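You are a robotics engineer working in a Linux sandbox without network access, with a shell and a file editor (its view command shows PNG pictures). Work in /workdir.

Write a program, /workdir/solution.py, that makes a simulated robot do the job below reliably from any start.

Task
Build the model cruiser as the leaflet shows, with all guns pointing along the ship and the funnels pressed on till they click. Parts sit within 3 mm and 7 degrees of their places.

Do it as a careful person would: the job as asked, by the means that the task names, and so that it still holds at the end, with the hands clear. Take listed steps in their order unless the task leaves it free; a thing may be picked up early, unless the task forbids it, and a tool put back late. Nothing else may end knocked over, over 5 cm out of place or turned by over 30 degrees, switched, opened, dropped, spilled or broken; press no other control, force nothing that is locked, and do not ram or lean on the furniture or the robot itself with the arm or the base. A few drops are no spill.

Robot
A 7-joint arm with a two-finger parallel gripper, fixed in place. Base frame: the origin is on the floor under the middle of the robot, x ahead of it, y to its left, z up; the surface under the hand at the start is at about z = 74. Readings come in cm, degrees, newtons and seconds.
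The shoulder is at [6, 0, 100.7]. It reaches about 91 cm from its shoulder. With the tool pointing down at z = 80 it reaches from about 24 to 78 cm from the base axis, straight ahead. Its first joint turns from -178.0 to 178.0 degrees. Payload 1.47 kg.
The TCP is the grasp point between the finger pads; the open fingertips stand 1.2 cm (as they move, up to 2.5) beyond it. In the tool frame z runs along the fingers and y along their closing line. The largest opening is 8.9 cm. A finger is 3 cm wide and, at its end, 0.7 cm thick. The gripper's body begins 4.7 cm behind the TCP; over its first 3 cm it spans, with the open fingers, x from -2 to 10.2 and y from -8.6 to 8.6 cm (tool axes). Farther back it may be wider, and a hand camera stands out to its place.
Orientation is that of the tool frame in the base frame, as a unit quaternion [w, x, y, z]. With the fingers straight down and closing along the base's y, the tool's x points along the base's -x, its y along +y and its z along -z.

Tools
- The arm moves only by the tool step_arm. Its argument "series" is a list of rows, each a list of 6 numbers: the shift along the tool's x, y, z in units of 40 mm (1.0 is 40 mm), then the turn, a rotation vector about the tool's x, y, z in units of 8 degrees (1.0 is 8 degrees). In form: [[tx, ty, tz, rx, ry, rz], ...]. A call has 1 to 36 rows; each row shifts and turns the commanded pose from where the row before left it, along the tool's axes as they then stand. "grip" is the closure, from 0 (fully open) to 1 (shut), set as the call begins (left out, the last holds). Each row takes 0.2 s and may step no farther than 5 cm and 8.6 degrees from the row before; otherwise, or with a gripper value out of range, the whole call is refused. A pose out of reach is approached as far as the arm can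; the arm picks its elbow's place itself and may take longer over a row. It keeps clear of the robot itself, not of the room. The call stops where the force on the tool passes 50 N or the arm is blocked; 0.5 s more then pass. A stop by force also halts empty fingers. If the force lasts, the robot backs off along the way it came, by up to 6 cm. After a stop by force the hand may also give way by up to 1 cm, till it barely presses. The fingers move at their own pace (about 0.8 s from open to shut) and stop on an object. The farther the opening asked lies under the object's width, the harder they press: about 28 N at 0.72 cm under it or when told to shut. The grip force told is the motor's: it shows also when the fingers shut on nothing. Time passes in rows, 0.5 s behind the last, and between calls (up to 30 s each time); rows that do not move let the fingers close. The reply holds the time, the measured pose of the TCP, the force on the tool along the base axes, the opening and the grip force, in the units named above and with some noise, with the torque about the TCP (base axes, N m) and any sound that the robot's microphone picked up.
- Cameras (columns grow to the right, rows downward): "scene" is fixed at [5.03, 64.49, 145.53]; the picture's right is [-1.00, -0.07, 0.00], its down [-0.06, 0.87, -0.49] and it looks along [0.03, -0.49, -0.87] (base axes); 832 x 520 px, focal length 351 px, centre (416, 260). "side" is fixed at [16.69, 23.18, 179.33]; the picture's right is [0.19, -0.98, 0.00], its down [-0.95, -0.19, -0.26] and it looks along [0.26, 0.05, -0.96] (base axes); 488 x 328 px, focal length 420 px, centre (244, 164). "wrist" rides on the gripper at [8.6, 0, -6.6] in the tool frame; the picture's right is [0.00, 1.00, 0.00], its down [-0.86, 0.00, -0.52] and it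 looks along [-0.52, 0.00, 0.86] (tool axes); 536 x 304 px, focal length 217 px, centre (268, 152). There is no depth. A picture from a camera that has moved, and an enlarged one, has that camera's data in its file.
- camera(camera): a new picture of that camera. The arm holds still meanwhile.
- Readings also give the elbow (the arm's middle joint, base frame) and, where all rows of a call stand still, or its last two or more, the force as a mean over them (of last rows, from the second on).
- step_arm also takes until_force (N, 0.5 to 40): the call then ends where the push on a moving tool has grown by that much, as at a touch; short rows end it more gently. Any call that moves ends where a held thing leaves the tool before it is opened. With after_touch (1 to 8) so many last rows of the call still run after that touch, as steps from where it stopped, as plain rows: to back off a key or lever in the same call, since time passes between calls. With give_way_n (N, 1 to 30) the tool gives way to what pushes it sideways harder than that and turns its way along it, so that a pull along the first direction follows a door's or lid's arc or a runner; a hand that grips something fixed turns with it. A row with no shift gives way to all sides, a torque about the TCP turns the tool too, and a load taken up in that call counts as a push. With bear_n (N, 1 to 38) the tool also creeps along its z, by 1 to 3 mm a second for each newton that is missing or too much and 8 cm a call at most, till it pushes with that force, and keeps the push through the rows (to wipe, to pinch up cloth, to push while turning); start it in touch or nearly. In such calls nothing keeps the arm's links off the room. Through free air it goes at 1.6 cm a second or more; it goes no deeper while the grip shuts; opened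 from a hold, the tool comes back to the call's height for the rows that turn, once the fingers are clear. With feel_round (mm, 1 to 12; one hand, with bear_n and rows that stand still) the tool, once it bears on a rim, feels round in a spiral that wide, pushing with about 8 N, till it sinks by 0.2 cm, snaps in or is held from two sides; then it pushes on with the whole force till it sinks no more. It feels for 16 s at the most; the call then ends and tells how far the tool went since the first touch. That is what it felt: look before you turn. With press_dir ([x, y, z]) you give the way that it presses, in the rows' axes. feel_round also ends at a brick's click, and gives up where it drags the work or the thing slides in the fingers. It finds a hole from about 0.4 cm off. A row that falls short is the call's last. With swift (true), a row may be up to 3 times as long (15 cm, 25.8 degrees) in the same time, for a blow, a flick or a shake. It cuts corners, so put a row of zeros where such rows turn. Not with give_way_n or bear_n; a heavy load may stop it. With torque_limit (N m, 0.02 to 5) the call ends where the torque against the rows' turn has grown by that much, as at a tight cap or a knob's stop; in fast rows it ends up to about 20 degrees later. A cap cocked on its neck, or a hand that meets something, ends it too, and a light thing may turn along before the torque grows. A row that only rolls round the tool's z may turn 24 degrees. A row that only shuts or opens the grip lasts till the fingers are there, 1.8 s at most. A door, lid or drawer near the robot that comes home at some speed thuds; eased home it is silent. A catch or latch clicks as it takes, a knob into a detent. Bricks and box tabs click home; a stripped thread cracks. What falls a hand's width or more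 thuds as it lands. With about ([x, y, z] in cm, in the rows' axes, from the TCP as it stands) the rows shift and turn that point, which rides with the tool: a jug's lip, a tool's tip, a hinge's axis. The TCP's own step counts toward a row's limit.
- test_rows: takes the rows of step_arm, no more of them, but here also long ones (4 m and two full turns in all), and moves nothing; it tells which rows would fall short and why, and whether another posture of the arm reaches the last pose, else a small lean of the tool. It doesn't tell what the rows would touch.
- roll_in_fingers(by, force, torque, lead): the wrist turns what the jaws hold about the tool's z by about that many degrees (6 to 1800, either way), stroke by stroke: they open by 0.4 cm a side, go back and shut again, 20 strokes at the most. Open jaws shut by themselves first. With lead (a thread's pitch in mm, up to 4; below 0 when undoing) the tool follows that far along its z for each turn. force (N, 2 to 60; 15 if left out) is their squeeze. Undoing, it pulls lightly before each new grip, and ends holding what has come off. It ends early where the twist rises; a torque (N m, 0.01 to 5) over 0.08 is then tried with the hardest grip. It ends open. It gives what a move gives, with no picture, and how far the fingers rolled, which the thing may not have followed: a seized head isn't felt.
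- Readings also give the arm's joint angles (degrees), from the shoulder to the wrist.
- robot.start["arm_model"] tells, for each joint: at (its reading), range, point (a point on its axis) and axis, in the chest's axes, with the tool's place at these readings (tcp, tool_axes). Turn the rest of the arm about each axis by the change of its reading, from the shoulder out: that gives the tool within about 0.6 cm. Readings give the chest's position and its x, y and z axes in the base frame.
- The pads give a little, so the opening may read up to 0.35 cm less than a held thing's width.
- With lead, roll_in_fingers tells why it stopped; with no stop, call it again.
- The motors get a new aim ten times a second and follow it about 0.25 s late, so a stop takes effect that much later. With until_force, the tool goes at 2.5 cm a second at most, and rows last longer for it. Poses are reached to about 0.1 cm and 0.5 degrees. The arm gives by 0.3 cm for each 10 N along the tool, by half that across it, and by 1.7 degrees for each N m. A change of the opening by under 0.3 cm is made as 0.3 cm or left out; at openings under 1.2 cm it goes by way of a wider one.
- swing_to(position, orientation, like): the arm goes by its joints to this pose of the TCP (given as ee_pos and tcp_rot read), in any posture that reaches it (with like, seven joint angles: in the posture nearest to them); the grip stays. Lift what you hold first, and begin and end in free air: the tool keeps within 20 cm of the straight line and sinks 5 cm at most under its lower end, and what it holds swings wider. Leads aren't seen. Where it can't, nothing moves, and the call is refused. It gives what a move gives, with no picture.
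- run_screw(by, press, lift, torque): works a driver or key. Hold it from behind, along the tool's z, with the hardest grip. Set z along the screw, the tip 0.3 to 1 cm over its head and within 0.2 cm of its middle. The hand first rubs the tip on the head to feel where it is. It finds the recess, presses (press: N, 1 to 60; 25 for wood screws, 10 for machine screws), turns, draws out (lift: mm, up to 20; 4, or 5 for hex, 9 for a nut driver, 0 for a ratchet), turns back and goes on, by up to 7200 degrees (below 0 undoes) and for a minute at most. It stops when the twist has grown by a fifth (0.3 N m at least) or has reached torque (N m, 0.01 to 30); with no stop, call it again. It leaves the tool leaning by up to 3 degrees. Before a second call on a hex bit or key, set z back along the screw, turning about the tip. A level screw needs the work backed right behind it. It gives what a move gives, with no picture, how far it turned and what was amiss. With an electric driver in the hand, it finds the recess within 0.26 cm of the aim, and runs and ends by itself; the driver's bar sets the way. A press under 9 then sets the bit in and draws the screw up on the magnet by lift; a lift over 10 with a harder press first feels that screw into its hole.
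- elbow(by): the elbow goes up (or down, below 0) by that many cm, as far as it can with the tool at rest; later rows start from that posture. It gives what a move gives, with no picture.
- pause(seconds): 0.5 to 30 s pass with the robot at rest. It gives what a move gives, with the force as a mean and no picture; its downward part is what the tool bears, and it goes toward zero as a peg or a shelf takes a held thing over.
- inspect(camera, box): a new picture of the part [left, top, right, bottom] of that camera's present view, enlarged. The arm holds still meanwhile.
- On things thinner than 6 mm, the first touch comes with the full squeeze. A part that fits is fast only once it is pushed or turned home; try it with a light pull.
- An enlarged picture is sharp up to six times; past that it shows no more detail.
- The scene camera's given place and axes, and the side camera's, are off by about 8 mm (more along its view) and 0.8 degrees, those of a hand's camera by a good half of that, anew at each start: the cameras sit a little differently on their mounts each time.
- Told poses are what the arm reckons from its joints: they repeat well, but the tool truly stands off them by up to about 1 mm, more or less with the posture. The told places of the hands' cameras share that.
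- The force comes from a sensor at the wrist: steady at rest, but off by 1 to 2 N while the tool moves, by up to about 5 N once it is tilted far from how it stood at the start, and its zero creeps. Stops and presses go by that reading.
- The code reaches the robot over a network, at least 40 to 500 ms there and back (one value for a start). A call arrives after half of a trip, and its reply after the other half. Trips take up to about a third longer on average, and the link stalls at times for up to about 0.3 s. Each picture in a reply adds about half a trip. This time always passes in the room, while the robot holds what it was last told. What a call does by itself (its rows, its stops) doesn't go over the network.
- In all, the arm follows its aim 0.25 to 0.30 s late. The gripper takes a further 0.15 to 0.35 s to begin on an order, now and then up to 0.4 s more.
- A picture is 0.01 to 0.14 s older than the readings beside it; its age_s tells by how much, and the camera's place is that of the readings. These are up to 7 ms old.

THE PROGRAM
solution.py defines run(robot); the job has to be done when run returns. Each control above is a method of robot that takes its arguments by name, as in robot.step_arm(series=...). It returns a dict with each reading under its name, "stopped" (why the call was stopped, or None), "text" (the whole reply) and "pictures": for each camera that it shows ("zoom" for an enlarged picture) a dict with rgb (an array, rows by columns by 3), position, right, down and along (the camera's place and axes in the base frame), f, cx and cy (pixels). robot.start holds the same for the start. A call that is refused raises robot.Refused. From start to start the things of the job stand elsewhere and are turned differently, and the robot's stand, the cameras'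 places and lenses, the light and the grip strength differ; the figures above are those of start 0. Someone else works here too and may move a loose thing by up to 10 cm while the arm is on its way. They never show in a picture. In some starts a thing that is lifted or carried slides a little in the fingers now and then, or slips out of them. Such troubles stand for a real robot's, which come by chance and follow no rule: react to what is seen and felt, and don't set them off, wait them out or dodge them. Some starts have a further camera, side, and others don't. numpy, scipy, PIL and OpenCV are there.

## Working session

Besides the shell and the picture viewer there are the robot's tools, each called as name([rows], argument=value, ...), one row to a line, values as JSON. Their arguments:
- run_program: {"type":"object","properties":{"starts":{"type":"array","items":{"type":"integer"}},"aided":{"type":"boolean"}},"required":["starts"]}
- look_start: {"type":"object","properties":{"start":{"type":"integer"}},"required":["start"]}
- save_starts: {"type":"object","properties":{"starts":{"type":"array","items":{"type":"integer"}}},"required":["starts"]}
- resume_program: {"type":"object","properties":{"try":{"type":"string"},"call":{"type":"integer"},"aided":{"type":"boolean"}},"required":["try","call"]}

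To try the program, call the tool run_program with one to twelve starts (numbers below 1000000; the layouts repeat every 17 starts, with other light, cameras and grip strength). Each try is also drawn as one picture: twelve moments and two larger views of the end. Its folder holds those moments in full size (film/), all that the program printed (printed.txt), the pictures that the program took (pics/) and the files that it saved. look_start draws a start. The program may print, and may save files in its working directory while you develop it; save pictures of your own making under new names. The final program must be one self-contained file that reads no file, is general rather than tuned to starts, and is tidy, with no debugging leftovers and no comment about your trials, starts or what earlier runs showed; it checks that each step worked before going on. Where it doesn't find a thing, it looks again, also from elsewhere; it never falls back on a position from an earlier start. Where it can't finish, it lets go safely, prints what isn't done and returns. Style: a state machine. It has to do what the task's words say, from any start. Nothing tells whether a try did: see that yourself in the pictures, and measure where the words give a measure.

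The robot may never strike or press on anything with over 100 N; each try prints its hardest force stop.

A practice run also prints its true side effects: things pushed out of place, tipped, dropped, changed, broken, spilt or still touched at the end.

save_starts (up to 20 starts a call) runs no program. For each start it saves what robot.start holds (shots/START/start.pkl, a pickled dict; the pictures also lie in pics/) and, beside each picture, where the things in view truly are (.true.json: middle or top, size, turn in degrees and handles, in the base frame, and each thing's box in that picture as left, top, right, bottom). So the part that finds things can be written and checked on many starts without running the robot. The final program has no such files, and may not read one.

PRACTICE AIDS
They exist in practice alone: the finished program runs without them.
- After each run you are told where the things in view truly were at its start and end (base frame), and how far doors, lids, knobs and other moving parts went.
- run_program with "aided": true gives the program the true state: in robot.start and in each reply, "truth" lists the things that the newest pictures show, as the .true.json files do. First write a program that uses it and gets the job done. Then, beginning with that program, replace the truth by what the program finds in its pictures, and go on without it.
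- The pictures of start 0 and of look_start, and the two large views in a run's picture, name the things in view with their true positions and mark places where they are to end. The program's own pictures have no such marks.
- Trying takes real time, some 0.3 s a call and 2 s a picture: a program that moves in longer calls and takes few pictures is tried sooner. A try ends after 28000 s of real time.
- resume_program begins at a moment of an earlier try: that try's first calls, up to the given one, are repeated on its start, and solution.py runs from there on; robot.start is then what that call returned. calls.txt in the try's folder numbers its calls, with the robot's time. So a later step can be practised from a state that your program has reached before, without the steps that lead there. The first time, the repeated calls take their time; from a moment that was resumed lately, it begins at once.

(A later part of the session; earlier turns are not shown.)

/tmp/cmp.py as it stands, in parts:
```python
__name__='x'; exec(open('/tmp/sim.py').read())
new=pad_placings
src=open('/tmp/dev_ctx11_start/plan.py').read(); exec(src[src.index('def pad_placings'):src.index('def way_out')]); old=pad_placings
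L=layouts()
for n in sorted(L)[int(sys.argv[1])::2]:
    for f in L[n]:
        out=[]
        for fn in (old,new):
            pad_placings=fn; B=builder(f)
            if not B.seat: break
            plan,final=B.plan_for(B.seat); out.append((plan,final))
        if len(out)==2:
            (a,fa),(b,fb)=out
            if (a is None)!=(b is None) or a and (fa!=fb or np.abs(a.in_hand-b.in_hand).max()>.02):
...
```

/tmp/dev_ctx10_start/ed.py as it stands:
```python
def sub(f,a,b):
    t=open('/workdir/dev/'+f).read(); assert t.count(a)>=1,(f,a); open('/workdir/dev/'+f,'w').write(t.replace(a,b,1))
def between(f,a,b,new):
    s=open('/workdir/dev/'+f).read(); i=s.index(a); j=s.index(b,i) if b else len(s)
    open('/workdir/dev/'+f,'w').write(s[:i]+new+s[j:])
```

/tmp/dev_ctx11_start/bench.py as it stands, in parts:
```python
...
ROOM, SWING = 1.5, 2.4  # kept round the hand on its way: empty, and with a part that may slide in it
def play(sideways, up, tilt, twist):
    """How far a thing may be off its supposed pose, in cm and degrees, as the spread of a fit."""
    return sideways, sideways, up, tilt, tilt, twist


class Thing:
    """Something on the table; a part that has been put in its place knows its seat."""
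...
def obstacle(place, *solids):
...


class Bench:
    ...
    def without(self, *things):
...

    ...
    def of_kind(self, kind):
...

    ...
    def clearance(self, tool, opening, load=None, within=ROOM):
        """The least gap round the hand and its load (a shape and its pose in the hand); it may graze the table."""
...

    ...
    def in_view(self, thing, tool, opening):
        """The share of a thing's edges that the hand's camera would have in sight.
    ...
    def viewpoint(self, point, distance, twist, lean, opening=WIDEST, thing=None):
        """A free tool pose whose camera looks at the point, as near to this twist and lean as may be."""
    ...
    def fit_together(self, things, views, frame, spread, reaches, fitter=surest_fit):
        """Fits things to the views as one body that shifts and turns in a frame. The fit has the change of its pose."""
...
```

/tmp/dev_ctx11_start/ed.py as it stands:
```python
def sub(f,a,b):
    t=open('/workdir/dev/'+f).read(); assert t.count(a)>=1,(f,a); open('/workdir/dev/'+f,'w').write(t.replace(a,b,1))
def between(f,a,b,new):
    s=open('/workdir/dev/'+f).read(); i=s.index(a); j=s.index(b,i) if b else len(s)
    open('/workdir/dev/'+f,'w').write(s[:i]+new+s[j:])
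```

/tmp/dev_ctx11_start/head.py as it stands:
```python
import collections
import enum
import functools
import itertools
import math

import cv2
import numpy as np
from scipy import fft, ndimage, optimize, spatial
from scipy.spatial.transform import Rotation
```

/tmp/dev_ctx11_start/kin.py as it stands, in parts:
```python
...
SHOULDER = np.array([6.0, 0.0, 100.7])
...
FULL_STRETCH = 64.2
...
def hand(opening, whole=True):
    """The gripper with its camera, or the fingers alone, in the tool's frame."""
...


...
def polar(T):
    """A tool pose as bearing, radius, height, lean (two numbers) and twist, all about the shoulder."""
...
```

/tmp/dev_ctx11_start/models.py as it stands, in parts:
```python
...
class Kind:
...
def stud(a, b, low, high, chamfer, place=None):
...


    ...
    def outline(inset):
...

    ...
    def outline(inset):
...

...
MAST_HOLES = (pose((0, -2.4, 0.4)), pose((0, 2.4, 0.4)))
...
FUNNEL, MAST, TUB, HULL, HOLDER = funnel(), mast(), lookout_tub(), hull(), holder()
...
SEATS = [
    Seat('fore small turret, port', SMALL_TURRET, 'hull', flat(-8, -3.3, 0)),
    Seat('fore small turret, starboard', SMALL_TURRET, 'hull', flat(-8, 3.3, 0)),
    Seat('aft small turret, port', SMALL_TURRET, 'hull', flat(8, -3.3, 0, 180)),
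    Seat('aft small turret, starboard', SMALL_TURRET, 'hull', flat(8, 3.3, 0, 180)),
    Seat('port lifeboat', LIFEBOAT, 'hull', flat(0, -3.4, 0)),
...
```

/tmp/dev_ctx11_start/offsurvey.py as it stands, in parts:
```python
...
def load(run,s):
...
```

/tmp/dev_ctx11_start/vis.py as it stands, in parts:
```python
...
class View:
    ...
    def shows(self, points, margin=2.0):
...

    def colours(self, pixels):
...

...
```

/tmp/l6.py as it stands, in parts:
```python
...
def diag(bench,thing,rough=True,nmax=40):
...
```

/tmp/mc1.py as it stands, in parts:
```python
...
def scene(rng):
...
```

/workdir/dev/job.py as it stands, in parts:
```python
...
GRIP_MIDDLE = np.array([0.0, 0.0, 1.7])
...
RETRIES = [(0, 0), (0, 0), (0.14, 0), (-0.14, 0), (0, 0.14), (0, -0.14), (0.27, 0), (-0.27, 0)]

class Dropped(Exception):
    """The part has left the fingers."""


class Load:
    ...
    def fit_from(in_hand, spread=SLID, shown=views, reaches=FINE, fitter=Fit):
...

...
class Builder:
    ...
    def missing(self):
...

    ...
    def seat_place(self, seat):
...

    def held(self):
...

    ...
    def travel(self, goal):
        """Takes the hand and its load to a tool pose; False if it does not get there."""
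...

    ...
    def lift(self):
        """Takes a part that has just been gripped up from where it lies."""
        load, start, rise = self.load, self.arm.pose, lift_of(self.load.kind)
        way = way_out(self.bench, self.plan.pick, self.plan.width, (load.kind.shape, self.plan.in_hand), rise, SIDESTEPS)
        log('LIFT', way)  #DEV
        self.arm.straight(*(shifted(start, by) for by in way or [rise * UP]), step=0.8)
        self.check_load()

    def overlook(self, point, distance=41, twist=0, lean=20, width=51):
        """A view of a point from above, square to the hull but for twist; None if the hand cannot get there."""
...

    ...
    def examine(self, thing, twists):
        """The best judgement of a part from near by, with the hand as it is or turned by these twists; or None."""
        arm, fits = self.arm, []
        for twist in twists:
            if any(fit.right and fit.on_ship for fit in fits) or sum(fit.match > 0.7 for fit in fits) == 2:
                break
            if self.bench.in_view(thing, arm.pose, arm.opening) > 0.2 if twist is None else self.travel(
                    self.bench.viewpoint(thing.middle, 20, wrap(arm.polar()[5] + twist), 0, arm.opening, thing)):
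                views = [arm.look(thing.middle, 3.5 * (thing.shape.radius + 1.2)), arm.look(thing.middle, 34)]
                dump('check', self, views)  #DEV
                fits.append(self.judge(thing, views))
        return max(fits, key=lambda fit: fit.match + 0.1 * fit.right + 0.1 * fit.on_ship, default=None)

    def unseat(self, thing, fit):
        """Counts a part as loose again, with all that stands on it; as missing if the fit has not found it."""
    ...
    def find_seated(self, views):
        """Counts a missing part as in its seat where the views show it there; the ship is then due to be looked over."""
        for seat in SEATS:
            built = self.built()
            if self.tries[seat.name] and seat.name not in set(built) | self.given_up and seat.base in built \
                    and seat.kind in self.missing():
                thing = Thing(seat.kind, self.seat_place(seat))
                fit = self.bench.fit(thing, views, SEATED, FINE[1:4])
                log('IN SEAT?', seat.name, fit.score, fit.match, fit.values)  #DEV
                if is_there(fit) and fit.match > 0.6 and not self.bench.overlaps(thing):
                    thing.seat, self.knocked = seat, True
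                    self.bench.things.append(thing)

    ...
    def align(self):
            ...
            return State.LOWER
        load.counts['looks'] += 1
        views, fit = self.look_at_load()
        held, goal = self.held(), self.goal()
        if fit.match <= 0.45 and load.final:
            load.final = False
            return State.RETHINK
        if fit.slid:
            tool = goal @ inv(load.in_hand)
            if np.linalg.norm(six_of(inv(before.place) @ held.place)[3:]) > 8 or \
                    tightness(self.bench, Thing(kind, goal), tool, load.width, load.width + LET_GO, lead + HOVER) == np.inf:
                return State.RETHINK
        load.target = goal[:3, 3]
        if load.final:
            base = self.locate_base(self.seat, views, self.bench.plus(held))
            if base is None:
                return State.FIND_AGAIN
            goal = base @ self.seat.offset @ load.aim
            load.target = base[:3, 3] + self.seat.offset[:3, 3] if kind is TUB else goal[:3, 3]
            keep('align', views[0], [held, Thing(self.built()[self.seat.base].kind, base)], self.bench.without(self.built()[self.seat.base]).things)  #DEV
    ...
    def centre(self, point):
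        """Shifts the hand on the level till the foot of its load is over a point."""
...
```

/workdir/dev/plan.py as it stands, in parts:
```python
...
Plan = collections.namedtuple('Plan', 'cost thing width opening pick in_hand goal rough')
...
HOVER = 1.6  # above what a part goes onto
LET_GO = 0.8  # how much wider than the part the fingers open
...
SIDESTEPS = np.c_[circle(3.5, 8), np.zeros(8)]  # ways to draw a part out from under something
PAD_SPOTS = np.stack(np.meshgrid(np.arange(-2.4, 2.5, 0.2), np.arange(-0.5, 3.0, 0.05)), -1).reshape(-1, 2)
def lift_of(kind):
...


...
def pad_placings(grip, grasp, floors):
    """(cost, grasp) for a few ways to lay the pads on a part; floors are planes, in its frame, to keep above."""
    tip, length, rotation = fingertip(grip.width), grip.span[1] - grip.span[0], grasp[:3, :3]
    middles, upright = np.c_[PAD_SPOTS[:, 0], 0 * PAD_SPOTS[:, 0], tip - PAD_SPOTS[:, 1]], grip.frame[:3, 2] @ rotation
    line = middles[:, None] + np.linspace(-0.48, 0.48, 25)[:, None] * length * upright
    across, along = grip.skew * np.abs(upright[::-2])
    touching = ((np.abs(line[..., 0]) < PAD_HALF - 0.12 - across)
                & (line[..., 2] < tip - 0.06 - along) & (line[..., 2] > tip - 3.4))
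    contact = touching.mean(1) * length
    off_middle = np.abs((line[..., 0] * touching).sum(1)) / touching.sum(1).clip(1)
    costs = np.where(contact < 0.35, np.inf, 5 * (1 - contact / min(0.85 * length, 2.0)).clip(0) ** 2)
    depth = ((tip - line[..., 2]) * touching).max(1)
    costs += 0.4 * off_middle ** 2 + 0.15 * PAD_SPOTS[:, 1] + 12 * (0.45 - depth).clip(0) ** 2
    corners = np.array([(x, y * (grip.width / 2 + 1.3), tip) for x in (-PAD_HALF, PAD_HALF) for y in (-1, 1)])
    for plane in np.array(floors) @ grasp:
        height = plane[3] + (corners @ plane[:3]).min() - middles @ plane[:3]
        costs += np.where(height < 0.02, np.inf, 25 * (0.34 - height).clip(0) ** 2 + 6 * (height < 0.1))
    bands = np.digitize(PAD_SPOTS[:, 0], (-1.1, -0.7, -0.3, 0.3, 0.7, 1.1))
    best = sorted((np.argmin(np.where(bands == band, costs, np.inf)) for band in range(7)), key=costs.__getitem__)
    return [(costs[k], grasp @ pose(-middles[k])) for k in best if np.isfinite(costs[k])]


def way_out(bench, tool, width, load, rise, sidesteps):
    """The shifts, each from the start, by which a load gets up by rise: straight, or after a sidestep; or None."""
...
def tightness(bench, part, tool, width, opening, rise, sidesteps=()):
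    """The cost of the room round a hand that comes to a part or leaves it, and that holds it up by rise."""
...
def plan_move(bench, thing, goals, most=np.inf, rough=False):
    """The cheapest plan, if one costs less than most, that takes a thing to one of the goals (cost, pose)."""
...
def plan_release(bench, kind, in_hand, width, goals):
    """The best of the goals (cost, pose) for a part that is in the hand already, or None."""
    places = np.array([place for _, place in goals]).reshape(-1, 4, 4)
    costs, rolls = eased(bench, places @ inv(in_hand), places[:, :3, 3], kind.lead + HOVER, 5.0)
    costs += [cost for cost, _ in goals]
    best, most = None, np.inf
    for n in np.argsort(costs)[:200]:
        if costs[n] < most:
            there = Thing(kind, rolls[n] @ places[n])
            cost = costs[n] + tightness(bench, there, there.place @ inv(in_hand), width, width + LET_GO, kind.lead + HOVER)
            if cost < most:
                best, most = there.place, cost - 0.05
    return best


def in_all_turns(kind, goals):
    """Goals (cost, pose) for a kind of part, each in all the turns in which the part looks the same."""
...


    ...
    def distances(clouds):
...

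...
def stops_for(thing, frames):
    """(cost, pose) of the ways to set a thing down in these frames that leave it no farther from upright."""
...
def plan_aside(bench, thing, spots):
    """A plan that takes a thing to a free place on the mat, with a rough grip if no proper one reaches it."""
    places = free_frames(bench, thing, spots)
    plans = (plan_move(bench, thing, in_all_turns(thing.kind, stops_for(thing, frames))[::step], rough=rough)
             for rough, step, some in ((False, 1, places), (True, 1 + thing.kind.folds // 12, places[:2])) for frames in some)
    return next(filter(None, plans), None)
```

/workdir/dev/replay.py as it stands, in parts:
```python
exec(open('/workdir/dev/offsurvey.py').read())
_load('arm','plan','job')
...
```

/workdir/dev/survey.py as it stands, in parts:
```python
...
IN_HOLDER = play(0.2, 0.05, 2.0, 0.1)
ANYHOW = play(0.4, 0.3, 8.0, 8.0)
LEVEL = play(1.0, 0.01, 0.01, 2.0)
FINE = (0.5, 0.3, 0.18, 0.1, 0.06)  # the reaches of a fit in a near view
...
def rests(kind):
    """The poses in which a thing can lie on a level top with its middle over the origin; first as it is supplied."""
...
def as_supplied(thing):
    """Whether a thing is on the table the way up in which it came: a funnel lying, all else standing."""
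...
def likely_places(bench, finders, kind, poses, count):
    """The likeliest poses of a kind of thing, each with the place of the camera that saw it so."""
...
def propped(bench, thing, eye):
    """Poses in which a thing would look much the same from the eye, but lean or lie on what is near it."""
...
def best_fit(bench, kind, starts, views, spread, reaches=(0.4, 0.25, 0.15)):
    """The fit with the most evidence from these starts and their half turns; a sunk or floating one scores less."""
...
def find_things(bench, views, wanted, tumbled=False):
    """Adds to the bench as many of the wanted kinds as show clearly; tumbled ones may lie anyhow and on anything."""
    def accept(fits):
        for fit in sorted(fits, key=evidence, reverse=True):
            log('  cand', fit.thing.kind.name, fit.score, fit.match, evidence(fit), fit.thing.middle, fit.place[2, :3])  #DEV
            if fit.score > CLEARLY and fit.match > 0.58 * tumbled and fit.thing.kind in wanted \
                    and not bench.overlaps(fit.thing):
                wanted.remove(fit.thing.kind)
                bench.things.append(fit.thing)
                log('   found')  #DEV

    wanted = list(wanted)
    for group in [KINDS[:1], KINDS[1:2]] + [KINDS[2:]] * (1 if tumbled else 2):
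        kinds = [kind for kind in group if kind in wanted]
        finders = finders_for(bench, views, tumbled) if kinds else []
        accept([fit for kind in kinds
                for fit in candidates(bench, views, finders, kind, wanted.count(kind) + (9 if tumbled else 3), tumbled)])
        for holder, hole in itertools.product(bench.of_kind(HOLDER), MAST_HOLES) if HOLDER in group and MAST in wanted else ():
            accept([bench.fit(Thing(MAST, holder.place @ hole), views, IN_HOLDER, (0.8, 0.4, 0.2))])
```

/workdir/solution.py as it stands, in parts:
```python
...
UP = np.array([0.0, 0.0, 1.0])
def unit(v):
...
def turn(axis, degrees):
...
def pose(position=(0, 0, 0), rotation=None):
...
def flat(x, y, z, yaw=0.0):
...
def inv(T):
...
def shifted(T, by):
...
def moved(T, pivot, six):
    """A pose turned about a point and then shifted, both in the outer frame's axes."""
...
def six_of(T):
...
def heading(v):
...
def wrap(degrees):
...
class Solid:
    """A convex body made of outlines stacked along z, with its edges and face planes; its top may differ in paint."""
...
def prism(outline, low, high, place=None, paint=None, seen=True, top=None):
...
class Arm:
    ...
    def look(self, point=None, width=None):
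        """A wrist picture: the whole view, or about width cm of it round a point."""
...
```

```bash
cd /workdir && python3 - <<'E'
exec(open('dev/ed.py').read())
sub('plan.py',"""    depth = ((tip - line[..., 2]) * touching).max(1)
    costs += 0.4 * off_middle ** 2 + 0.15 * PAD_SPOTS[:, 1] + 12 * (0.45 - depth).clip(0) ** 2
""","""    costs += 0.4 * off_middle ** 2 + 0.15 * PAD_SPOTS[:, 1]
    if abs(upright[2]) < 0.5:  # the pads touch along their ends, and must reach well past that line
        costs += 10 * (0.55 - ((tip - line[..., 2]) * touching).max(1)).clip(0) ** 2
""")
E
pkill -f cmp.py; sleep 1; (timeout 560 python3 /tmp/cmp.py 0 > /tmp/c0.txt 2>&1 &) ; cd /workdir; timeout 560 python3 /tmp/cmp.py 1 > /tmp/c1.txt 2>&1; while pgrep -f cmp.py >/dev/null; do sleep 3; done;  cat /tmp/c0.txt /tmp/c1.txt | sed 's/np.float64//g; s/array//g' | cut -c1-200
```

```text
16 starboard lifeboat ((27.8), 5.3, ([ 1.8 , -0.  ,  2.11]), False) ((29.1), 5.3, ([-1.8 , -0.  ,  1.81]), False)
16 starboard lifeboat ((28.0), 5.3, ([ 1.8 , -0.  ,  2.11]), False) ((29.3), 5.3, ([1.8 , 0.  , 1.96]), False)
16 starboard lifeboat ((27.8), 5.3, ([ 1.8 , -0.  ,  2.11]), False) ((29.1), 5.3, ([-1.8 , -0.  ,  1.86]), False)
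16 starboard lifeboat ((28.5), 5.3, ([ 1.8 , -0.  ,  2.11]), False) ((32.0), 5.3, ([1.79, 0.  , 2.24]), False)
16 starboard lifeboat ((28.0), 5.3, ([ 1.8 , -0.  ,  2.11]), False) ((29.9), 5.3, ([1.79, 0.  , 2.19]), False)
16 starboard lifeboat ((29.2), 5.3, ([ 1.8 , -0.  ,  2.11]), False) ((32.8), 5.3, ([1.79, 0.  , 2.24]), False)
16 starboard lifeboat ((29.2), 5.3, ([ 1.8 , -0.  ,  2.11]), False) ((31.4), 5.3, ([1.79, 0.  , 2.19]), False)
16 starboard lifeboat ((27.9), 5.3, ([1.8 , 0.  , 2.11]), False) ((29.4), 5.3, ([ 1.79, -0.  ,  2.19]), False)
16 starboard lifeboat ((28.2), 5.3, ([1.8 , 0.  , 2.11]), False) ((30.1), 5.3, ([1.8 , 0.  , 2.06]), False)
16 starboard lifeboat ((28.2), 5.3, ([1.8 , 0.  , 2.11]), False) ((30.1), 5.3, ([1.8 , 0.  , 2.06]), False)
16 starboard lifeboat ((30.4), 5.3, ([1.8 , 0.  , 2.11]), False) ((32.4), 5.3, ([1.8 , 0.  , 2.06]), False)
16 starboard lifeboat ((30.4), 5.3, ([1.8 , 0.  , 2.11]), False) ((32.4), 5.3, ([1.8 , 0.  , 2.06]), False)
16 starboard lifeboat ((30.4), 5.3, ([1.8 , 0.  , 2.11]), False) ((32.4), 5.3, ([1.8 , 0.  , 2.06]), False)
16 starboard lifeboat ((30.4), 5.3, ([1.8 , 0.  , 2.11]), False) ((32.4), 5.3, ([1.8 , 0.  , 2.06]), False)
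16 starboard lifeboat ((28.2), 5.3, ([1.8 , 0.  , 2.11]), False) ((30.1), 5.3, ([1.8 , 0.  , 2.06]), False)
16 starboard lifeboat ((28.2), 5.3, ([1.8 , 0.  , 2.11]), False) ((30.1), 5.3, ([1.8 , 0.  , 2.06]), False)
16 starboard lifeboat ((2.3), 2.4, ([2.9 , 0.  , 2.39]), False) ((2.3), 2.4, ([2.9 , 0.  , 1.94]), False)
16 starboard lifeboat ((2.3), 2.4, ([2.9 , 0.  , 2.39]), False) ((2.3), 2.4, ([2.9 , 0.  , 1.94]), False)
1 aft funnel ((8.0), 2.4, ([-2.9 ,  0.  ,  2.39]), False) ((8.1), 2.4, ([-2.9 ,  0.  ,  1.94]), False)
3 aft funnel ((8.0), 2.4, ([-2.9 ,  0.  ,  2.39]), False) ((8.3), 2.4, ([-2.9 ,  0.  ,  1.94]), False)
5 aft funnel ((8.2), 2.4, ([2.9 , 0.  , 2.39]), False) ((8.2), 2.4, ([2.9 , 0.  , 1.94]), False)
7 aft funnel ((8.0), 2.4, ([2.9 , 0.  , 2.39]), False) ((8.1), 2.4, ([2.9 , 0.  , 1.94]), False)
11 middle funnel ((8.0), 2.4, ([-2.9 ,  0.  ,  2.39]), False) ((8.1), 2.4, ([-2.9 ,  0.  ,  1.94]), False)
11 aft funnel ((8.3), 2.4, ([-3.7 , -0.  ,  2.39]), False) ((8.3), 2.4, ([-3.7 ,  0.  ,  1.94]), False)
15 aft funnel ((8.4), 2.4, ([2.9 , 0.  , 2.39]), False) ((8.4), 2.4, ([2.9 , 0.  , 1.94]), False)
```

```bash
cd /workdir && cat dev/build.sh; dev/b final; awk 'length>120 {print FILENAME":"FNR": "length": "$0}' solution.py; dev/b; cat dev/geom.py
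```

```text
#!/bin/bash
# usage: build.sh [final] modules...
cd /workdir/dev
if [ "$1" = final ]; then shift; cat head.py geom.py models.py kin.py vis.py arm.py "$@" | grep -v '#DEV' > ../solution.py
else cat head.py debug.py geom.py models.py kin.py vis.py arm.py $@ > ../solution.py; fi
python3 -m py_compile ../solution.py && wc -l ../solution.py
2271 ../solution.py
solution.py:318: 123:     solids = [prism(outline(0), 0, 2.19, paint='white', top='wood'), stud(0.7, 0.8, 0.35, 0.5, 0.1, pose((-8.6, 0, 2.19))),
solution.py:492: 125:         limits = [(self.stretch, 61.5, FULL_STRETCH), (fold, 155, 172), (roll, 55, 95), (-bend, -40, -18), (twist, 135, 166)]
solution.py:516: 124:     return pose(SHOULDER * (1, 1, 0) + about @ (radius, 0, height), about @ lean @ turn(UP, twist) @ np.diag([1.0, -1, -1]))
solution.py:595: 124:         return [(paint, np.median(colours[own], axis=0), areas[own].sum(), np.median(unit(faces[own]) @ thing.place[2, :3]))
solution.py:912: 121:         apart = np.linalg.norm(local - local.clip(shape.low, shape.high), axis=1) - [t.shape.radius for t in self.things]
solution.py:953: 122:         """Tool poses from one polar pose to another: up, across with the first of the rooms that can be had, and down."""
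solution.py:998: 121:         for shape, place in [(hand(opening, False), tool)] + [(t.shape, t.place) for t in self.things if t is not thing]:
solution.py:1015: 123:             if (not thing or self.in_view(thing, poses[k], opening) > share) and self.clearance(poses[k], opening) >= ROOM:
solution.py:1141: 121:     paper = (blue / red > (white[2] / white[0] + wood[2] / wood[0]) / 2) & (green > 0.55 * wood[1]) & (red > 0.8 * green)
solution.py:1146: 121:         obstacles.append(obstacle(frame @ flat(*ends.mean(0), 0, heading(ends[1] - ends[0])), Solid(layers, seen=False)))
solution.py:1255: 121:     hits, fits = likely_places(bench, finders, kind, rests(kind)[:None if tumbled else int(kind is not MAST)], count), []
solution.py:1260: 126:         fits += [best_fit(bench, kind, [thing.place] + propped(bench, thing, eye), views, ANYHOW, (1.0, 0.6, 0.35, 0.2, 0.15))
solution.py:1279: 121:                 for fit in candidates(bench, views, finders, kind, wanted.count(kind) + (9 if tumbled else 3), tumbled)])
solution.py:1280: 127:         for holder, hole in itertools.product(bench.of_kind(HOLDER), MAST_HOLES) if HOLDER in group and MAST in wanted else ():
solution.py:1412: 127:     pick_costs += [grip.cost + 1.5 * sum(np.abs(grasp[:3, :3] - way).max() < 0.3 for way in shunned) for grip, grasp in grasps]
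solution.py:1454: 124:                     most, best = total - 0.05, Plan(total, thing, grip.width, opening, start @ laid, inv(laid), goal, rough)
solution.py:1467: 123:             cost = costs[n] + tightness(bench, there, there.place @ inv(in_hand), width, width + LET_GO, kind.lead + HOVER)
solution.py:1489: 122:     costs = np.where((gaps > 1.5) & (distances([spots]).max(2) < 4), np.maximum(4.5 - gaps, 10 - to_tall).clip(0), np.inf)
solution.py:1535: 126:              for rough, step, some in ((False, 1, places), (True, 1 + thing.kind.folds // 12, places[:2])) for frames in some)
solution.py:1591: 122:         return [moved(gripped, GRIP_MIDDLE, (x, 0, z, 0, swing, 0)) for x in along_x for z in along_z for swing in swings]
solution.py:1610: 121:         fits += [fit_from(fit.in_hand) for fit in sorted(rough, key=lambda f: -f.score * min(f.length, firm.length))[:5]]
solution.py:1638: 129:             except (self.robot.Refused, ArithmeticError, AttributeError, LookupError, TypeError, ValueError, cv2.error) as error:
solution.py:1749: 121:         way = way_out(self.bench, self.plan.pick, self.plan.width, (load.kind.shape, self.plan.in_hand), rise, SIDESTEPS)
solution.py:1781: 128:             fit = scene.fit(base, views, play(0.04, 0.03, 0.15, 0.1 if base.kind is HULL else 0.7), FINE[2:], frame=pose(point))
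solution.py:1791: 122:         views = [arm.look(foot if load.kind is MAST else (held.middle + foot + under) / 3, 13), arm.look(held.middle, 34)]
solution.py:1854: 121:         """Counts a missing part as in its seat where the views show it there; the ship is then due to be looked over."""
solution.py:1985: 124:             views = list(filter(None, (self.overlook(point, distance, twist, lean, 44) for twist, distance, lean in sides)))
solution.py:1992: 127:         self.doubtful = [t for t in self.bench.things[known:] if tumbled and not (t.kind in (HOLDER, MAST) and as_supplied(t))]
solution.py:2086: 126:             goals = in_all_turns(load.kind, [(10 * up, shifted(self.seat_place(self.seat), up * UP)) for up in (0, 0.1, 0.2)])
solution.py:2120: 124:                     tightness(self.bench, Thing(kind, goal), tool, load.width, load.width + LET_GO, lead + HOVER) == np.inf:
solution.py:2146: 124:         self.centre(entry[:3, 3] + RETRIES[load.counts['landings'] % len(RETRIES)] @ np.array([sight, np.cross(UP, sight)]))
solution.py:2165: 121:             fit = self.bench.fit_together(self.built().values(), [view], pose(place[:3, 3]), LEVEL, (1.2, 0.6, 0.4, 0.2))
solution.py:2256: 128:             fit = self.examine(thing, (0, 90, -90)) if thing and thing not in right and seat.name not in self.given_up else None
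2383 ../solution.py
# ---------------------------------------------------------------- geometry

DEG = math.pi / 180
UP = np.array([0.0, 0.0, 1.0])


def unit(v):
    v = np.asarray(v, float)
    return v / (np.linalg.norm(v, axis=-1, keepdims=True) + 1e-12)


def turn(axis, degrees):
    return Rotation.from_rotvec(unit(axis) * degrees * DEG).as_matrix()


def pose(position=(0, 0, 0), rotation=None):
    T = np.eye(4)
    T[:3, 3] = position
    if rotation is not None:
        T[:3, :3] = rotation
    return T


def flat(x, y, z, yaw=0.0):
    return pose((x, y, z), turn(UP, yaw))


def inv(T):
    return pose(-T[:3, :3].T @ T[:3, 3], T[:3, :3].T)


def apply(T, points):
    return np.asarray(points, float) @ T[:3, :3].T + T[:3, 3]


def shifted(T, by):
    return pose(T[:3, 3] + by, T[:3, :3])


def nudge(six):
    """The pose for a shift (cm) and a rotation vector (degrees)."""
    return pose(six[:3], Rotation.from_rotvec(np.asarray(six[3:]) * DEG).as_matrix())


def moved(T, pivot, six):
    """A pose turned about a point and then shifted, both in the outer frame's axes."""
    return shifted(nudge(six) @ shifted(T, -pivot), pivot)


def six_of(T):
    return np.r_[T[:3, 3], Rotation.from_matrix(T[:3, :3]).as_rotvec() / DEG]


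def heading(v):
    return math.atan2(v[1], v[0]) / DEG


def angle(a, b):
    return math.acos(float(np.clip(unit(a) @ unit(b), -1, 1))) / DEG


def wrap(degrees):
    return (degrees + 180.0) % 360.0 - 180.0


def circle(r, n=24):
    a = np.arange(n) * 2 * math.pi / n
    return np.c_[r * np.cos(a), r * np.sin(a)]


def rectangle(a, b):
    return np.array([(a, -b), (a, b), (-a, b), (-a, -b)], float)


def mirrored(half):
    """A closed outline from its half with y >= 0, given from +x to -x."""
    return np.array(list(half) + [(x, -y) for x, y in half[::-1] if y > 0], float)


# A painted piece of surface: points on it, and for each its outward normal times the area that it stands for.
Patch = collections.namedtuple('Patch', 'paint points faces')
# A figure on a face: its edges, and its inside as a patch.
Mark = collections.namedtuple('Mark', 'edges patch')


def level_patch(paint, ring, facing, place, shares=(0.55, 0.8)):
    middle = ring.mean(0)
    points = np.concatenate([middle + share * (ring - middle) for share in shares])
    area = np.linalg.norm(np.cross(ring, np.roll(ring, -1, axis=0)).sum(0)) / 2
    return Patch(paint, apply(place, points), np.tile(place[:3, 2] * facing * area / len(points), (len(points), 1)))


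class Solid:
    """A convex body made of outlines stacked along z, with its edges and face planes; its top may differ in paint."""

    def __init__(self, layers, place=None, paint=None, seen=True, top=None):
        rings = np.array([np.c_[xy, np.full(len(xy), z)] for xy, z in layers])
        after = np.roll(rings, -1, axis=1)
        side = unit(np.cross(after[1:] - rings[:-1], rings[1:] - after[:-1]))
        cap = np.broadcast_to(UP, (1,) + side.shape[1:])
        level = np.concatenate([-cap, side, cap])
        edges = [np.stack([rings, after, level[:-1], level[1:]], 2),
                 np.stack([rings[:-1], rings[1:], side, np.roll(side, 1, axis=1)], 2)]
        edges = np.concatenate([e.reshape(-1, 4, 3) for e in edges])
        normals = np.concatenate([side.reshape(-1, 3), [-UP, UP]])
        place = np.eye(4) if place is None else place
        self.edges = edges @ place[:3, :3].T
        self.edges[:, :2] += place[:3, 3]
        self.corners = apply(place, rings.reshape(-1, 3))
        self.normals = normals @ place[:3, :3].T
        self.offsets = (self.corners @ self.normals.T).max(0)
        self.low, self.high = self.corners.min(0), self.corners.max(0)
        self.seen = seen
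        walls = np.concatenate([((1 - up) * (share * rings + (1 - share) * after)[:-1]
                                 + up * (share * rings + (1 - share) * after)[1:]).reshape(-1, 3)
                                for share, up in ((0.2, 0.3), (0.5, 0.7), (0.8, 0.3))])
        faces = np.tile(np.cross(after[1:] - rings[:-1], rings[1:] - after[:-1]).reshape(-1, 3) / 6, (3, 1))
        self.patches = [Patch(paint, apply(place, walls), faces @ place[:3, :3].T),
                        level_patch(paint, rings[0], -1, place), level_patch(top or paint, rings[-1], 1, place)]

    def gap(self, points):
        """A lower bound of the distance to each point, below 0 inside."""
        return (points @ self.normals.T - self.offsets).max(1)

    def hides(self, eye, points):
        ray = eye - points
        near, far = (self.low - 0.01 - points) / (ray + 1e-9), (self.high + 0.01 - points) / (ray + 1e-9)
        maybe = np.minimum(near, far).max(1).clip(0) < np.maximum(near, far).min(1).clip(None, 1)
        if maybe.any():
            rate = ray[maybe] @ self.normals.T + 1e-9
            t = (self.offsets - 0.012 - points[maybe] @ self.normals.T) / rate
            maybe[maybe] = np.where(rate < 0, t, 0).max(1).clip(0) < np.where(rate > 0, t, 1).min(1).clip(None, 1)
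        return maybe


def prism(outline, low, high, place=None, paint=None, seen=True, top=None):
    return Solid([(outline, low), (outline, high)], place, paint, seen, top)


def lathe(profile, place=None, paint=None, n=24, seen=True):
    return Solid([(circle(r, n), z) for r, z in profile], place, paint, seen)


def box(low, high):
    (x0, y0, z0), (x1, y1, z1) = np.minimum(low, high), np.maximum(low, high)
    return prism(np.array([(x1, y0), (x1, y1), (x0, y1), (x0, y0)]), z0, z1, seen=False)


def mark(outline, z, place=np.eye(4), facing=1, paint=None):
    ring = np.c_[outline, np.full(len(outline), z)]
    normal = np.broadcast_to(facing * UP, ring.shape)
    edges = np.stack([ring, np.roll(ring, -1, axis=0), normal, normal], 1) @ place[:3, :3].T
    edges[:, :2] += place[:3, 3]
    return Mark(edges, level_patch(paint, ring, facing, place, (0.3,)))


class Shape:
    """Solids and marks, with points along the edges that a camera can see."""

    def __init__(self, solids, marks=(), spacing=0.12):
        self.solids = solids
        self.corners = np.concatenate([s.corners for s in solids])
        self.low, self.high = self.corners.min(0), self.corners.max(0)
        self.middle = (self.low + self.high) / 2
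        self.radius = np.linalg.norm(self.corners - self.middle, axis=1).max()
        edges = np.concatenate([s.edges for s in solids if s.seen] + [m.edges for m in marks] + [np.zeros((0, 4, 3))])
        self.patches = [p for p in [p for s in solids for p in s.patches] + [m.patch for m in marks] if p.paint]
        run = edges[:, 1] - edges[:, 0]
        counts = np.ceil(np.linalg.norm(run, axis=1) / spacing).astype(int)
        index = np.repeat(np.arange(len(edges)), counts)
        share = (np.arange(len(index)) - (np.cumsum(counts) - counts)[index] + 0.5) / counts[index]
        self.points = edges[index, 0] + run[index] * share[:, None]
        self.tangents = unit(run[index])
        self.lengths = np.linalg.norm(run[index], axis=1) / counts[index]
        self.faces = edges[index, 2:]
        bend = (self.faces[:, 0] * self.faces[:, 1]).sum(1)
        self.sharp = (bend < 0.6) | (bend > 0.999999)
        self.outward = unit(self.faces.sum(1)) * (bend <= 0.999999)[:, None]

    def cloud(self):
        """Points along all edges, for keeping clear of the shape."""
        edges = np.concatenate([s.edges for s in self.solids])
        counts = 2 + (np.linalg.norm(edges[:, 1] - edges[:, 0], axis=1) / 0.3).astype(int)
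        points = np.concatenate([np.linspace(e[0], e[1], n) for e, n in zip(edges, counts)])
        return points[np.unique((points / 0.25).round(), axis=0, return_index=True)[1]]

    def hides(self, eye, points):
        hidden = np.zeros(len(points), bool)
        if (np.linalg.norm(np.cross(unit(points - eye), self.middle - eye), axis=1) < self.radius).any():
            for solid in self.solids:
                hidden |= solid.hides(eye, points)
        return hidden

    def visible(self, eye):
        """Indices of the edge points in sight from eye (in the shape's frame)."""
        front = np.einsum('nkj,nj->nk', self.faces, eye - self.points) > 0
        index = np.flatnonzero((front[:, 0] ^ front[:, 1]) | (front.all(1) & self.sharp))
        return index[~self.hides(eye, self.points[index])] if len(self.solids) > 1 else index

    def gap(self, points, within=2.0):
        """The least distance to the points, as far as it is under within."""
        least = within
        points = points[((points > self.low - within) & (points < self.high + within)).all(1)]
        for solid in self.solids if len(points) else ():
            near = points[((points > solid.low - least) & (points < solid.high + least)).all(1)] \
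                if least > 0 else points[((points > solid.low) & (points < solid.high)).all(1)]
            if len(near):
                least = min(least, solid.gap(near).min())
        return least


def lowest(shape, place):
    return apply(place, shape.corners)[:, 2].min()


def gap_between(a, place_a, b, place_b, within):
    """The distance between two placed shapes, as far as it is under within."""
    T = inv(place_a) @ place_b
    least = a.gap(apply(T, b.cloud), within)
    return b.gap(apply(inv(T), a.cloud), least) if least > 0 else least
```

```bash
cd /workdir && cat > /tmp/tidy.py <<'E'
exec(open('dev/ed.py').read())
sub('models.py',"""    solids = [prism(outline(0), 0, 2.19, paint='white', top='wood'), stud(0.7, 0.8, 0.35, 0.5, 0.1, pose((-8.6, 0, 2.19))),
""","""    solids = [prism(outline(0), 0, 2.19, paint='white', top='wood'),
              stud(0.7, 0.8, 0.35, 0.5, 0.1, pose((-8.6, 0, 2.19))),
""")
sub('kin.py',"""        limits = [(self.stretch, 61.5, FULL_STRETCH), (fold, 155, 172), (roll, 55, 95), (-bend, -40, -18), (twist, 135, 166)]
""","""        limits = [(self.stretch, 61.5, FULL_STRETCH), (fold, 155, 172), (roll, 55, 95), (-bend, -40, -18),
                  (twist, 135, 166)]
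""")
sub('kin.py',"""    return pose(SHOULDER * (1, 1, 0) + about @ (radius, 0, height), about @ lean @ turn(UP, twist) @ np.diag([1.0, -1, -1]))
""","""    return pose(SHOULDER * (1, 1, 0) + about @ (radius, 0, height),
                about @ lean @ turn(UP, twist) @ np.diag([1.0, -1, -1]))
""")
sub('vis.py',"""        return [(paint, np.median(colours[own], axis=0), areas[own].sum(), np.median(unit(faces[own]) @ thing.place[2, :3]))
""","""        upward = unit(faces) @ thing.place[2, :3]
        return [(paint, np.median(colours[own], axis=0), areas[own].sum(), np.median(upward[own]))
""")
sub('bench.py',"""        apart = np.linalg.norm(local - local.clip(shape.low, shape.high), axis=1) - [t.shape.radius for t in self.things]
""","""        radii = [t.shape.radius for t in self.things]
        apart = np.linalg.norm(local - local.clip(shape.low, shape.high), axis=1) - radii
""")
sub('bench.py',"""Tool poses from one polar pose to another: up, across with the first of the rooms that can be had, and down.""",
"""Tool poses from one polar pose to another: up, across with the first of the rooms to be had, and down.""")
sub('bench.py',"""        for shape, place in [(hand(opening, False), tool)] + [(t.shape, t.place) for t in self.things if t is not thing]:
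""","""        for shape, place in [(hand(opening, False), tool)] + [(t.shape, t.place) for t in self.without(thing).things]:
""")
sub('bench.py',"""            if (not thing or self.in_view(thing, poses[k], opening) > share) and self.clearance(poses[k], opening) >= ROOM:
""","""            in_sight = not thing or self.in_view(thing, poses[k], opening) > share
            if in_sight and self.clearance(poses[k], opening) >= ROOM:
""")
sub('survey.py',"""    paper = (blue / red > (white[2] / white[0] + wood[2] / wood[0]) / 2) & (green > 0.55 * wood[1]) & (red > 0.8 * green)
""","""    whitish = blue / red > (white[2] / white[0] + wood[2] / wood[0]) / 2
    paper = whitish & (green > 0.55 * wood[1]) & (red > 0.8 * green)
""")
sub('survey.py',"""        obstacles.append(obstacle(frame @ flat(*ends.mean(0), 0, heading(ends[1] - ends[0])), Solid(layers, seen=False)))
""","""        edge = frame @ flat(*ends.mean(0), 0, heading(ends[1] - ends[0]))
        obstacles.append(obstacle(edge, Solid(layers, seen=False)))
""")
sub('survey.py',"""    hits, fits = likely_places(bench, finders, kind, rests(kind)[:None if tumbled else int(kind is not MAST)], count), []
""","""    poses = rests(kind) if tumbled else [] if kind is MAST else rests(kind)[:1]
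    hits, fits = likely_places(bench, finders, kind, poses, count), []
""")
sub('survey.py',"""        fits += [best_fit(bench, kind, [thing.place] + propped(bench, thing, eye), views, ANYHOW, (1.0, 0.6, 0.35, 0.2, 0.15))
                 for thing, eye in hits]
""","""        for thing, eye in hits:
            starts = [thing.place] + propped(bench, thing, eye)
            fits.append(best_fit(bench, kind, starts, views, ANYHOW, (1.0, 0.6, 0.35, 0.2, 0.15)))
""")
sub('survey.py',"""    wanted = list(wanted)
""","""    wanted, spare = list(wanted), 9 if tumbled else 3
""")
sub('survey.py',"""wanted.count(kind) + (9 if tumbled else 3), tumbled)])
        for holder, hole in itertools.product(bench.of_kind(HOLDER), MAST_HOLES) if HOLDER in group and MAST in wanted else ():
            accept([bench.fit(Thing(MAST, holder.place @ hole), views, IN_HOLDER, (0.8, 0.4, 0.2))])
""","""wanted.count(kind) + spare, tumbled)])
        if HOLDER in group and MAST in wanted:
            for stand, bore in itertools.product(bench.of_kind(HOLDER), MAST_HOLES):
                accept([bench.fit(Thing(MAST, stand.place @ bore), views, IN_HOLDER, (0.8, 0.4, 0.2))])
""")
sub('plan.py',"""    pick_costs += [grip.cost + 1.5 * sum(np.abs(grasp[:3, :3] - way).max() < 0.3 for way in shunned) for grip, grasp in grasps]
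""","""    pick_costs += [grip.cost + 1.5 * sum(np.abs(grasp[:3, :3] - way).max() < 0.3 for way in shunned)
                   for grip, grasp in grasps]
""")
sub('plan.py',"""                    most, best = total - 0.05, Plan(total, thing, grip.width, opening, start @ laid, inv(laid), goal, rough)
""","""                    best = Plan(total, thing, grip.width, opening, start @ laid, inv(laid), goal, rough)
                    most = total - 0.05
""")
sub('plan.py',"""            there = Thing(kind, rolls[n] @ places[n])
            cost = costs[n] + tightness(bench, there, there.place @ inv(in_hand), width, width + LET_GO, kind.lead + HOVER)
""","""            there = Thing(kind, rolls[n] @ places[n])
            tool = there.place @ inv(in_hand)
            cost = costs[n] + tightness(bench, there, tool, width, width + LET_GO, kind.lead + HOVER)
""")
sub('plan.py',"""    costs = np.where((gaps > 1.5) & (distances([spots]).max(2) < 4), np.maximum(4.5 - gaps, 10 - to_tall).clip(0), np.inf)
""","""    on_mat = distances([spots]).max(2) < 4
    costs = np.where(on_mat & (gaps > 1.5), np.maximum(4.5 - gaps, 10 - to_tall).clip(0), np.inf)
""")
sub('plan.py',"""    plans = (plan_move(bench, thing, in_all_turns(thing.kind, stops_for(thing, frames))[::step], rough=rough)
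             for rough, step, some in ((False, 1, places), (True, 1 + thing.kind.folds // 12, places[:2])) for frames in some)
""","""    ways = (False, 1, places), (True, 1 + thing.kind.folds // 12, places[:2])
    plans = (plan_move(bench, thing, in_all_turns(thing.kind, stops_for(thing, frames))[::step], rough=rough)
             for rough, step, some in ways for frames in some)
""")
sub('job.py',"""        return [moved(gripped, GRIP_MIDDLE, (x, 0, z, 0, swing, 0)) for x in along_x for z in along_z for swing in swings]
""","""        return [moved(gripped, GRIP_MIDDLE, (x, 0, z, 0, swing, 0))
                for x, z, swing in itertools.product(along_x, along_z, swings)]
""")
sub('job.py',"""        fits += [fit_from(fit.in_hand) for fit in sorted(rough, key=lambda f: -f.score * min(f.length, firm.length))[:5]]
""","""        rough.sort(key=lambda fit: -fit.score * min(fit.length, firm.length))
        fits += [fit_from(fit.in_hand) for fit in rough[:5]]
""")
sub('job.py',"""            except (self.robot.Refused, ArithmeticError, AttributeError, LookupError, TypeError, ValueError, cv2.error) as error:
""","""            except (self.robot.Refused, *FAULTS) as error:
""")
sub('job.py',"""

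class Dropped(Exception):""","""
FAULTS = ArithmeticError, AttributeError, LookupError, TypeError, ValueError, cv2.error  # that a step may break off with


class Dropped(Exception):""")
sub('job.py',"""        load, start, rise = self.load, self.arm.pose, lift_of(self.load.kind)
        way = way_out(self.bench, self.plan.pick, self.plan.width, (load.kind.shape, self.plan.in_hand), rise, SIDESTEPS)
""","""        plan, start, rise = self.plan, self.arm.pose, lift_of(self.load.kind)
        way = way_out(self.bench, plan.pick, plan.width, (plan.thing.shape, plan.in_hand), rise, SIDESTEPS)
""")
sub('job.py',"""            fit = scene.fit(base, views, play(0.04, 0.03, 0.15, 0.1 if base.kind is HULL else 0.7), FINE[2:], frame=pose(point))
""","""            twist = 0.1 if base.kind is HULL else 0.7
            fit = scene.fit(base, views, play(0.04, 0.03, 0.15, twist), FINE[2:], frame=pose(point))
""")
sub('job.py',"""        views = [arm.look(foot if load.kind is MAST else (held.middle + foot + under) / 3, 13), arm.look(held.middle, 34)]
""","""        focus = foot if load.kind is MAST else (held.middle + foot + under) / 3
        views = [arm.look(focus, 13), arm.look(held.middle, 34)]
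""")
sub('job.py',"""Counts a missing part as in its seat where the views show it there; the ship is then due to be looked over.""",
"""Counts a missing part as in its seat where the views show it there, till the ship is looked over.""")
sub('job.py',"""            views = list(filter(None, (self.overlook(point, distance, twist, lean, 44) for twist, distance, lean in sides)))
""","""            views = [self.overlook(point, distance, twist, lean, 44) for twist, distance, lean in sides]
            views = [view for view in views if view]
""")
sub('job.py',"""        self.doubtful = [t for t in self.bench.things[known:] if tumbled and not (t.kind in (HOLDER, MAST) and as_supplied(t))]
""","""        self.doubtful = [t for t in self.bench.things[known:]
                         if tumbled and not (t.kind in (HOLDER, MAST) and as_supplied(t))]
""")
sub('job.py',"""            goals = in_all_turns(load.kind, [(10 * up, shifted(self.seat_place(self.seat), up * UP)) for up in (0, 0.1, 0.2)])
            goal = plan_release(bench, load.kind, load.in_hand, load.width, goals)
            if goal is not None:
                load.aim = inv(self.seat_place(self.seat)) @ goal
""","""            place = self.seat_place(self.seat)
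            goals = in_all_turns(load.kind, [(10 * up, shifted(place, up * UP)) for up in (0, 0.1, 0.2)])
            goal = plan_release(bench, load.kind, load.in_hand, load.width, goals)
            if goal is not None:
                load.aim = inv(place) @ goal
""")
sub('job.py',"""            tool = goal @ inv(load.in_hand)
            if np.linalg.norm(six_of(inv(before.place) @ held.place)[3:]) > 8 or \\
                    tightness(self.bench, Thing(kind, goal), tool, load.width, load.width + LET_GO, lead + HOVER) == np.inf:
""","""            tool, swing = goal @ inv(load.in_hand), np.linalg.norm(six_of(inv(before.place) @ held.place)[3:])
            room = tightness(self.bench, Thing(kind, goal), tool, load.width, load.width + LET_GO, lead + HOVER)
            if swing > 8 or room == np.inf:
""")
sub('job.py',"""        self.centre(entry[:3, 3] + RETRIES[load.counts['landings'] % len(RETRIES)] @ np.array([sight, np.cross(UP, sight)]))
""","""        along, across = RETRIES[load.counts['landings'] % len(RETRIES)]
        self.centre(entry[:3, 3] + along * sight + across * np.cross(UP, sight))
""")
sub('job.py',"""            fit = self.bench.fit_together(self.built().values(), [view], pose(place[:3, 3]), LEVEL, (1.2, 0.6, 0.4, 0.2))
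""","""            ship = self.built().values()
            fit = self.bench.fit_together(ship, [view], pose(place[:3, 3]), LEVEL, (1.2, 0.6, 0.4, 0.2))
""")
sub('job.py',"""            fit = self.examine(thing, (0, 90, -90)) if thing and thing not in right and seat.name not in self.given_up else None
            if fit and not fit.right:
                self.unseat(thing, fit)
""","""            if thing and thing not in right and seat.name not in self.given_up:
                fit = self.examine(thing, (0, 90, -90))
                if fit and not fit.right:
                    self.unseat(thing, fit)
""")
sub('job.py',"""            if self.bench.in_view(thing, arm.pose, arm.opening) > 0.2 if twist is None else self.travel(
                    self.bench.viewpoint(thing.middle, 20, wrap(arm.polar()[5] + twist), 0, arm.opening, thing)):
""","""            if twist is None:
                in_sight = self.bench.in_view(thing, arm.pose, arm.opening) > 0.2
            else:
                turned = wrap(arm.polar()[5] + twist)
                in_sight = self.travel(self.bench.viewpoint(thing.middle, 20, turned, 0, arm.opening, thing))
            if in_sight:
""")
sub('job.py',"""        for seat in SEATS:
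            built = self.built()
            if self.tries[seat.name] and seat.name not in set(built) | self.given_up and seat.base in built \\
                    and seat.kind in self.missing():
""","""        for seat in (s for s in SEATS if self.tries[s.name] and s.name not in self.given_up):
            if seat.name not in self.built() and seat.base in self.built() and seat.kind in self.missing():
""")
open('dev/head.py','w').write('''"""Builds the model cruiser as its leaflet shows.

Each part of the kit is modelled by a few convex solids. The models are found in the wrist camera's pictures by their
edges, and they also tell where the hand has room. The state machine Builder, at the end of the file, goes

    FIND_HULL > SURVEY > CHOOSE > APPROACH > GRASP > CARRY > ALIGN > LOWER (> PRESS) > RELEASE > CHECK > CHOOSE ...

till all seats are filled, then INSPECT > FINISH. A part that cannot go to its seat in one grasp is set down on the mat
and gripped anew. SEARCH and STUDY find what has been moved or dropped, RETHINK deals with a part that has slid in the
fingers, and FIND_AGAIN with a ship that has shifted.

Lengths are in cm and angles in degrees. A pose is a 4 x 4 matrix, in the base frame unless said otherwise.
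"""
'''+open('dev/head.py').read()+'\n\n')
E
python3 /tmp/tidy.py && dev/b final; awk 'length>120 {print FILENAME":"FNR": "length": "$0}' solution.py; sed -n 1,32p solution.py; python3 - <<'E'
import ast,collections,re
src=open('/workdir/solution.py').read(); t=ast.parse(src)
names=collections.Counter(re.findall(r'\w+',src))
for n in ast.walk(t):
    if isinstance(n,(ast.FunctionDef,ast.ClassDef)) and names[n.name]<2 and not n.name.upper() in names: print('unused def',n.name)
    if isinstance(n,ast.Name) and isinstance(n.ctx,ast.Store) and names[n.id]<2: print('unused',n.id)
    if isinstance(n,ast.Attribute) and isinstance(n.ctx,ast.Store) and names[n.attr]<2: print('unused attr',n.attr)
    if isinstance(n,ast.alias) and names[n.asname or n.name]<2: print('unused import',n.name)
for f in ast.walk(t):
    if isinstance(f,ast.FunctionDef):
        st={x.id for x in ast.walk(f) if isinstance(x,ast.Name) and isinstance(x.ctx,ast.Store)}|{a.arg for a in f.args.args}
        ld={x.id for x in ast.walk(f) if isinstance(x,ast.Name) and isinstance(x.ctx,ast.Load)}
        if st-ld-{'_','self'}: print(f.name,st-ld-{'_','self'})
E
```

```text
2305 ../solution.py
solution.py:1579: 121: FAULTS = ArithmeticError, AttributeError, LookupError, TypeError, ValueError, cv2.error  # that a step may break off with
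"""Builds the model cruiser as its leaflet shows.

Each part of the kit is modelled by a few convex solids. The models are found in the wrist camera's pictures by their
edges, and they also tell where the hand has room. The state machine Builder, at the end of the file, goes

    FIND_HULL > SURVEY > CHOOSE > APPROACH > GRASP > CARRY > ALIGN > LOWER (> PRESS) > RELEASE > CHECK > CHOOSE ...

till all seats are filled, then INSPECT > FINISH. A part that cannot go to its seat in one grasp is set down on the mat
and gripped anew. SEARCH and STUDY find what has been moved or dropped, RETHINK deals with a part that has slid in the
fingers, and FIND_AGAIN with a ship that has shifted.

Lengths are in cm and angles in degrees. A pose is a 4 x 4 matrix, in the base frame unless said otherwise.
"""


# ---------------------------------------------------------------- geometry

DEG = math.pi / 180
UP = np.array([0.0, 0.0, 1.0])


def unit(v):
    v = np.asarray(v, float)
    return v / (np.linalg.norm(v, axis=-1, keepdims=True) + 1e-12)


def turn(axis, degrees):
    return Rotation.from_rotvec(unit(axis) * degrees * DEG).as_matrix()


def pose(position=(0, 0, 0), rotation=None):
    T = np.eye(4)
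unused FUNNEL_LYING
unused attr squeeze
```

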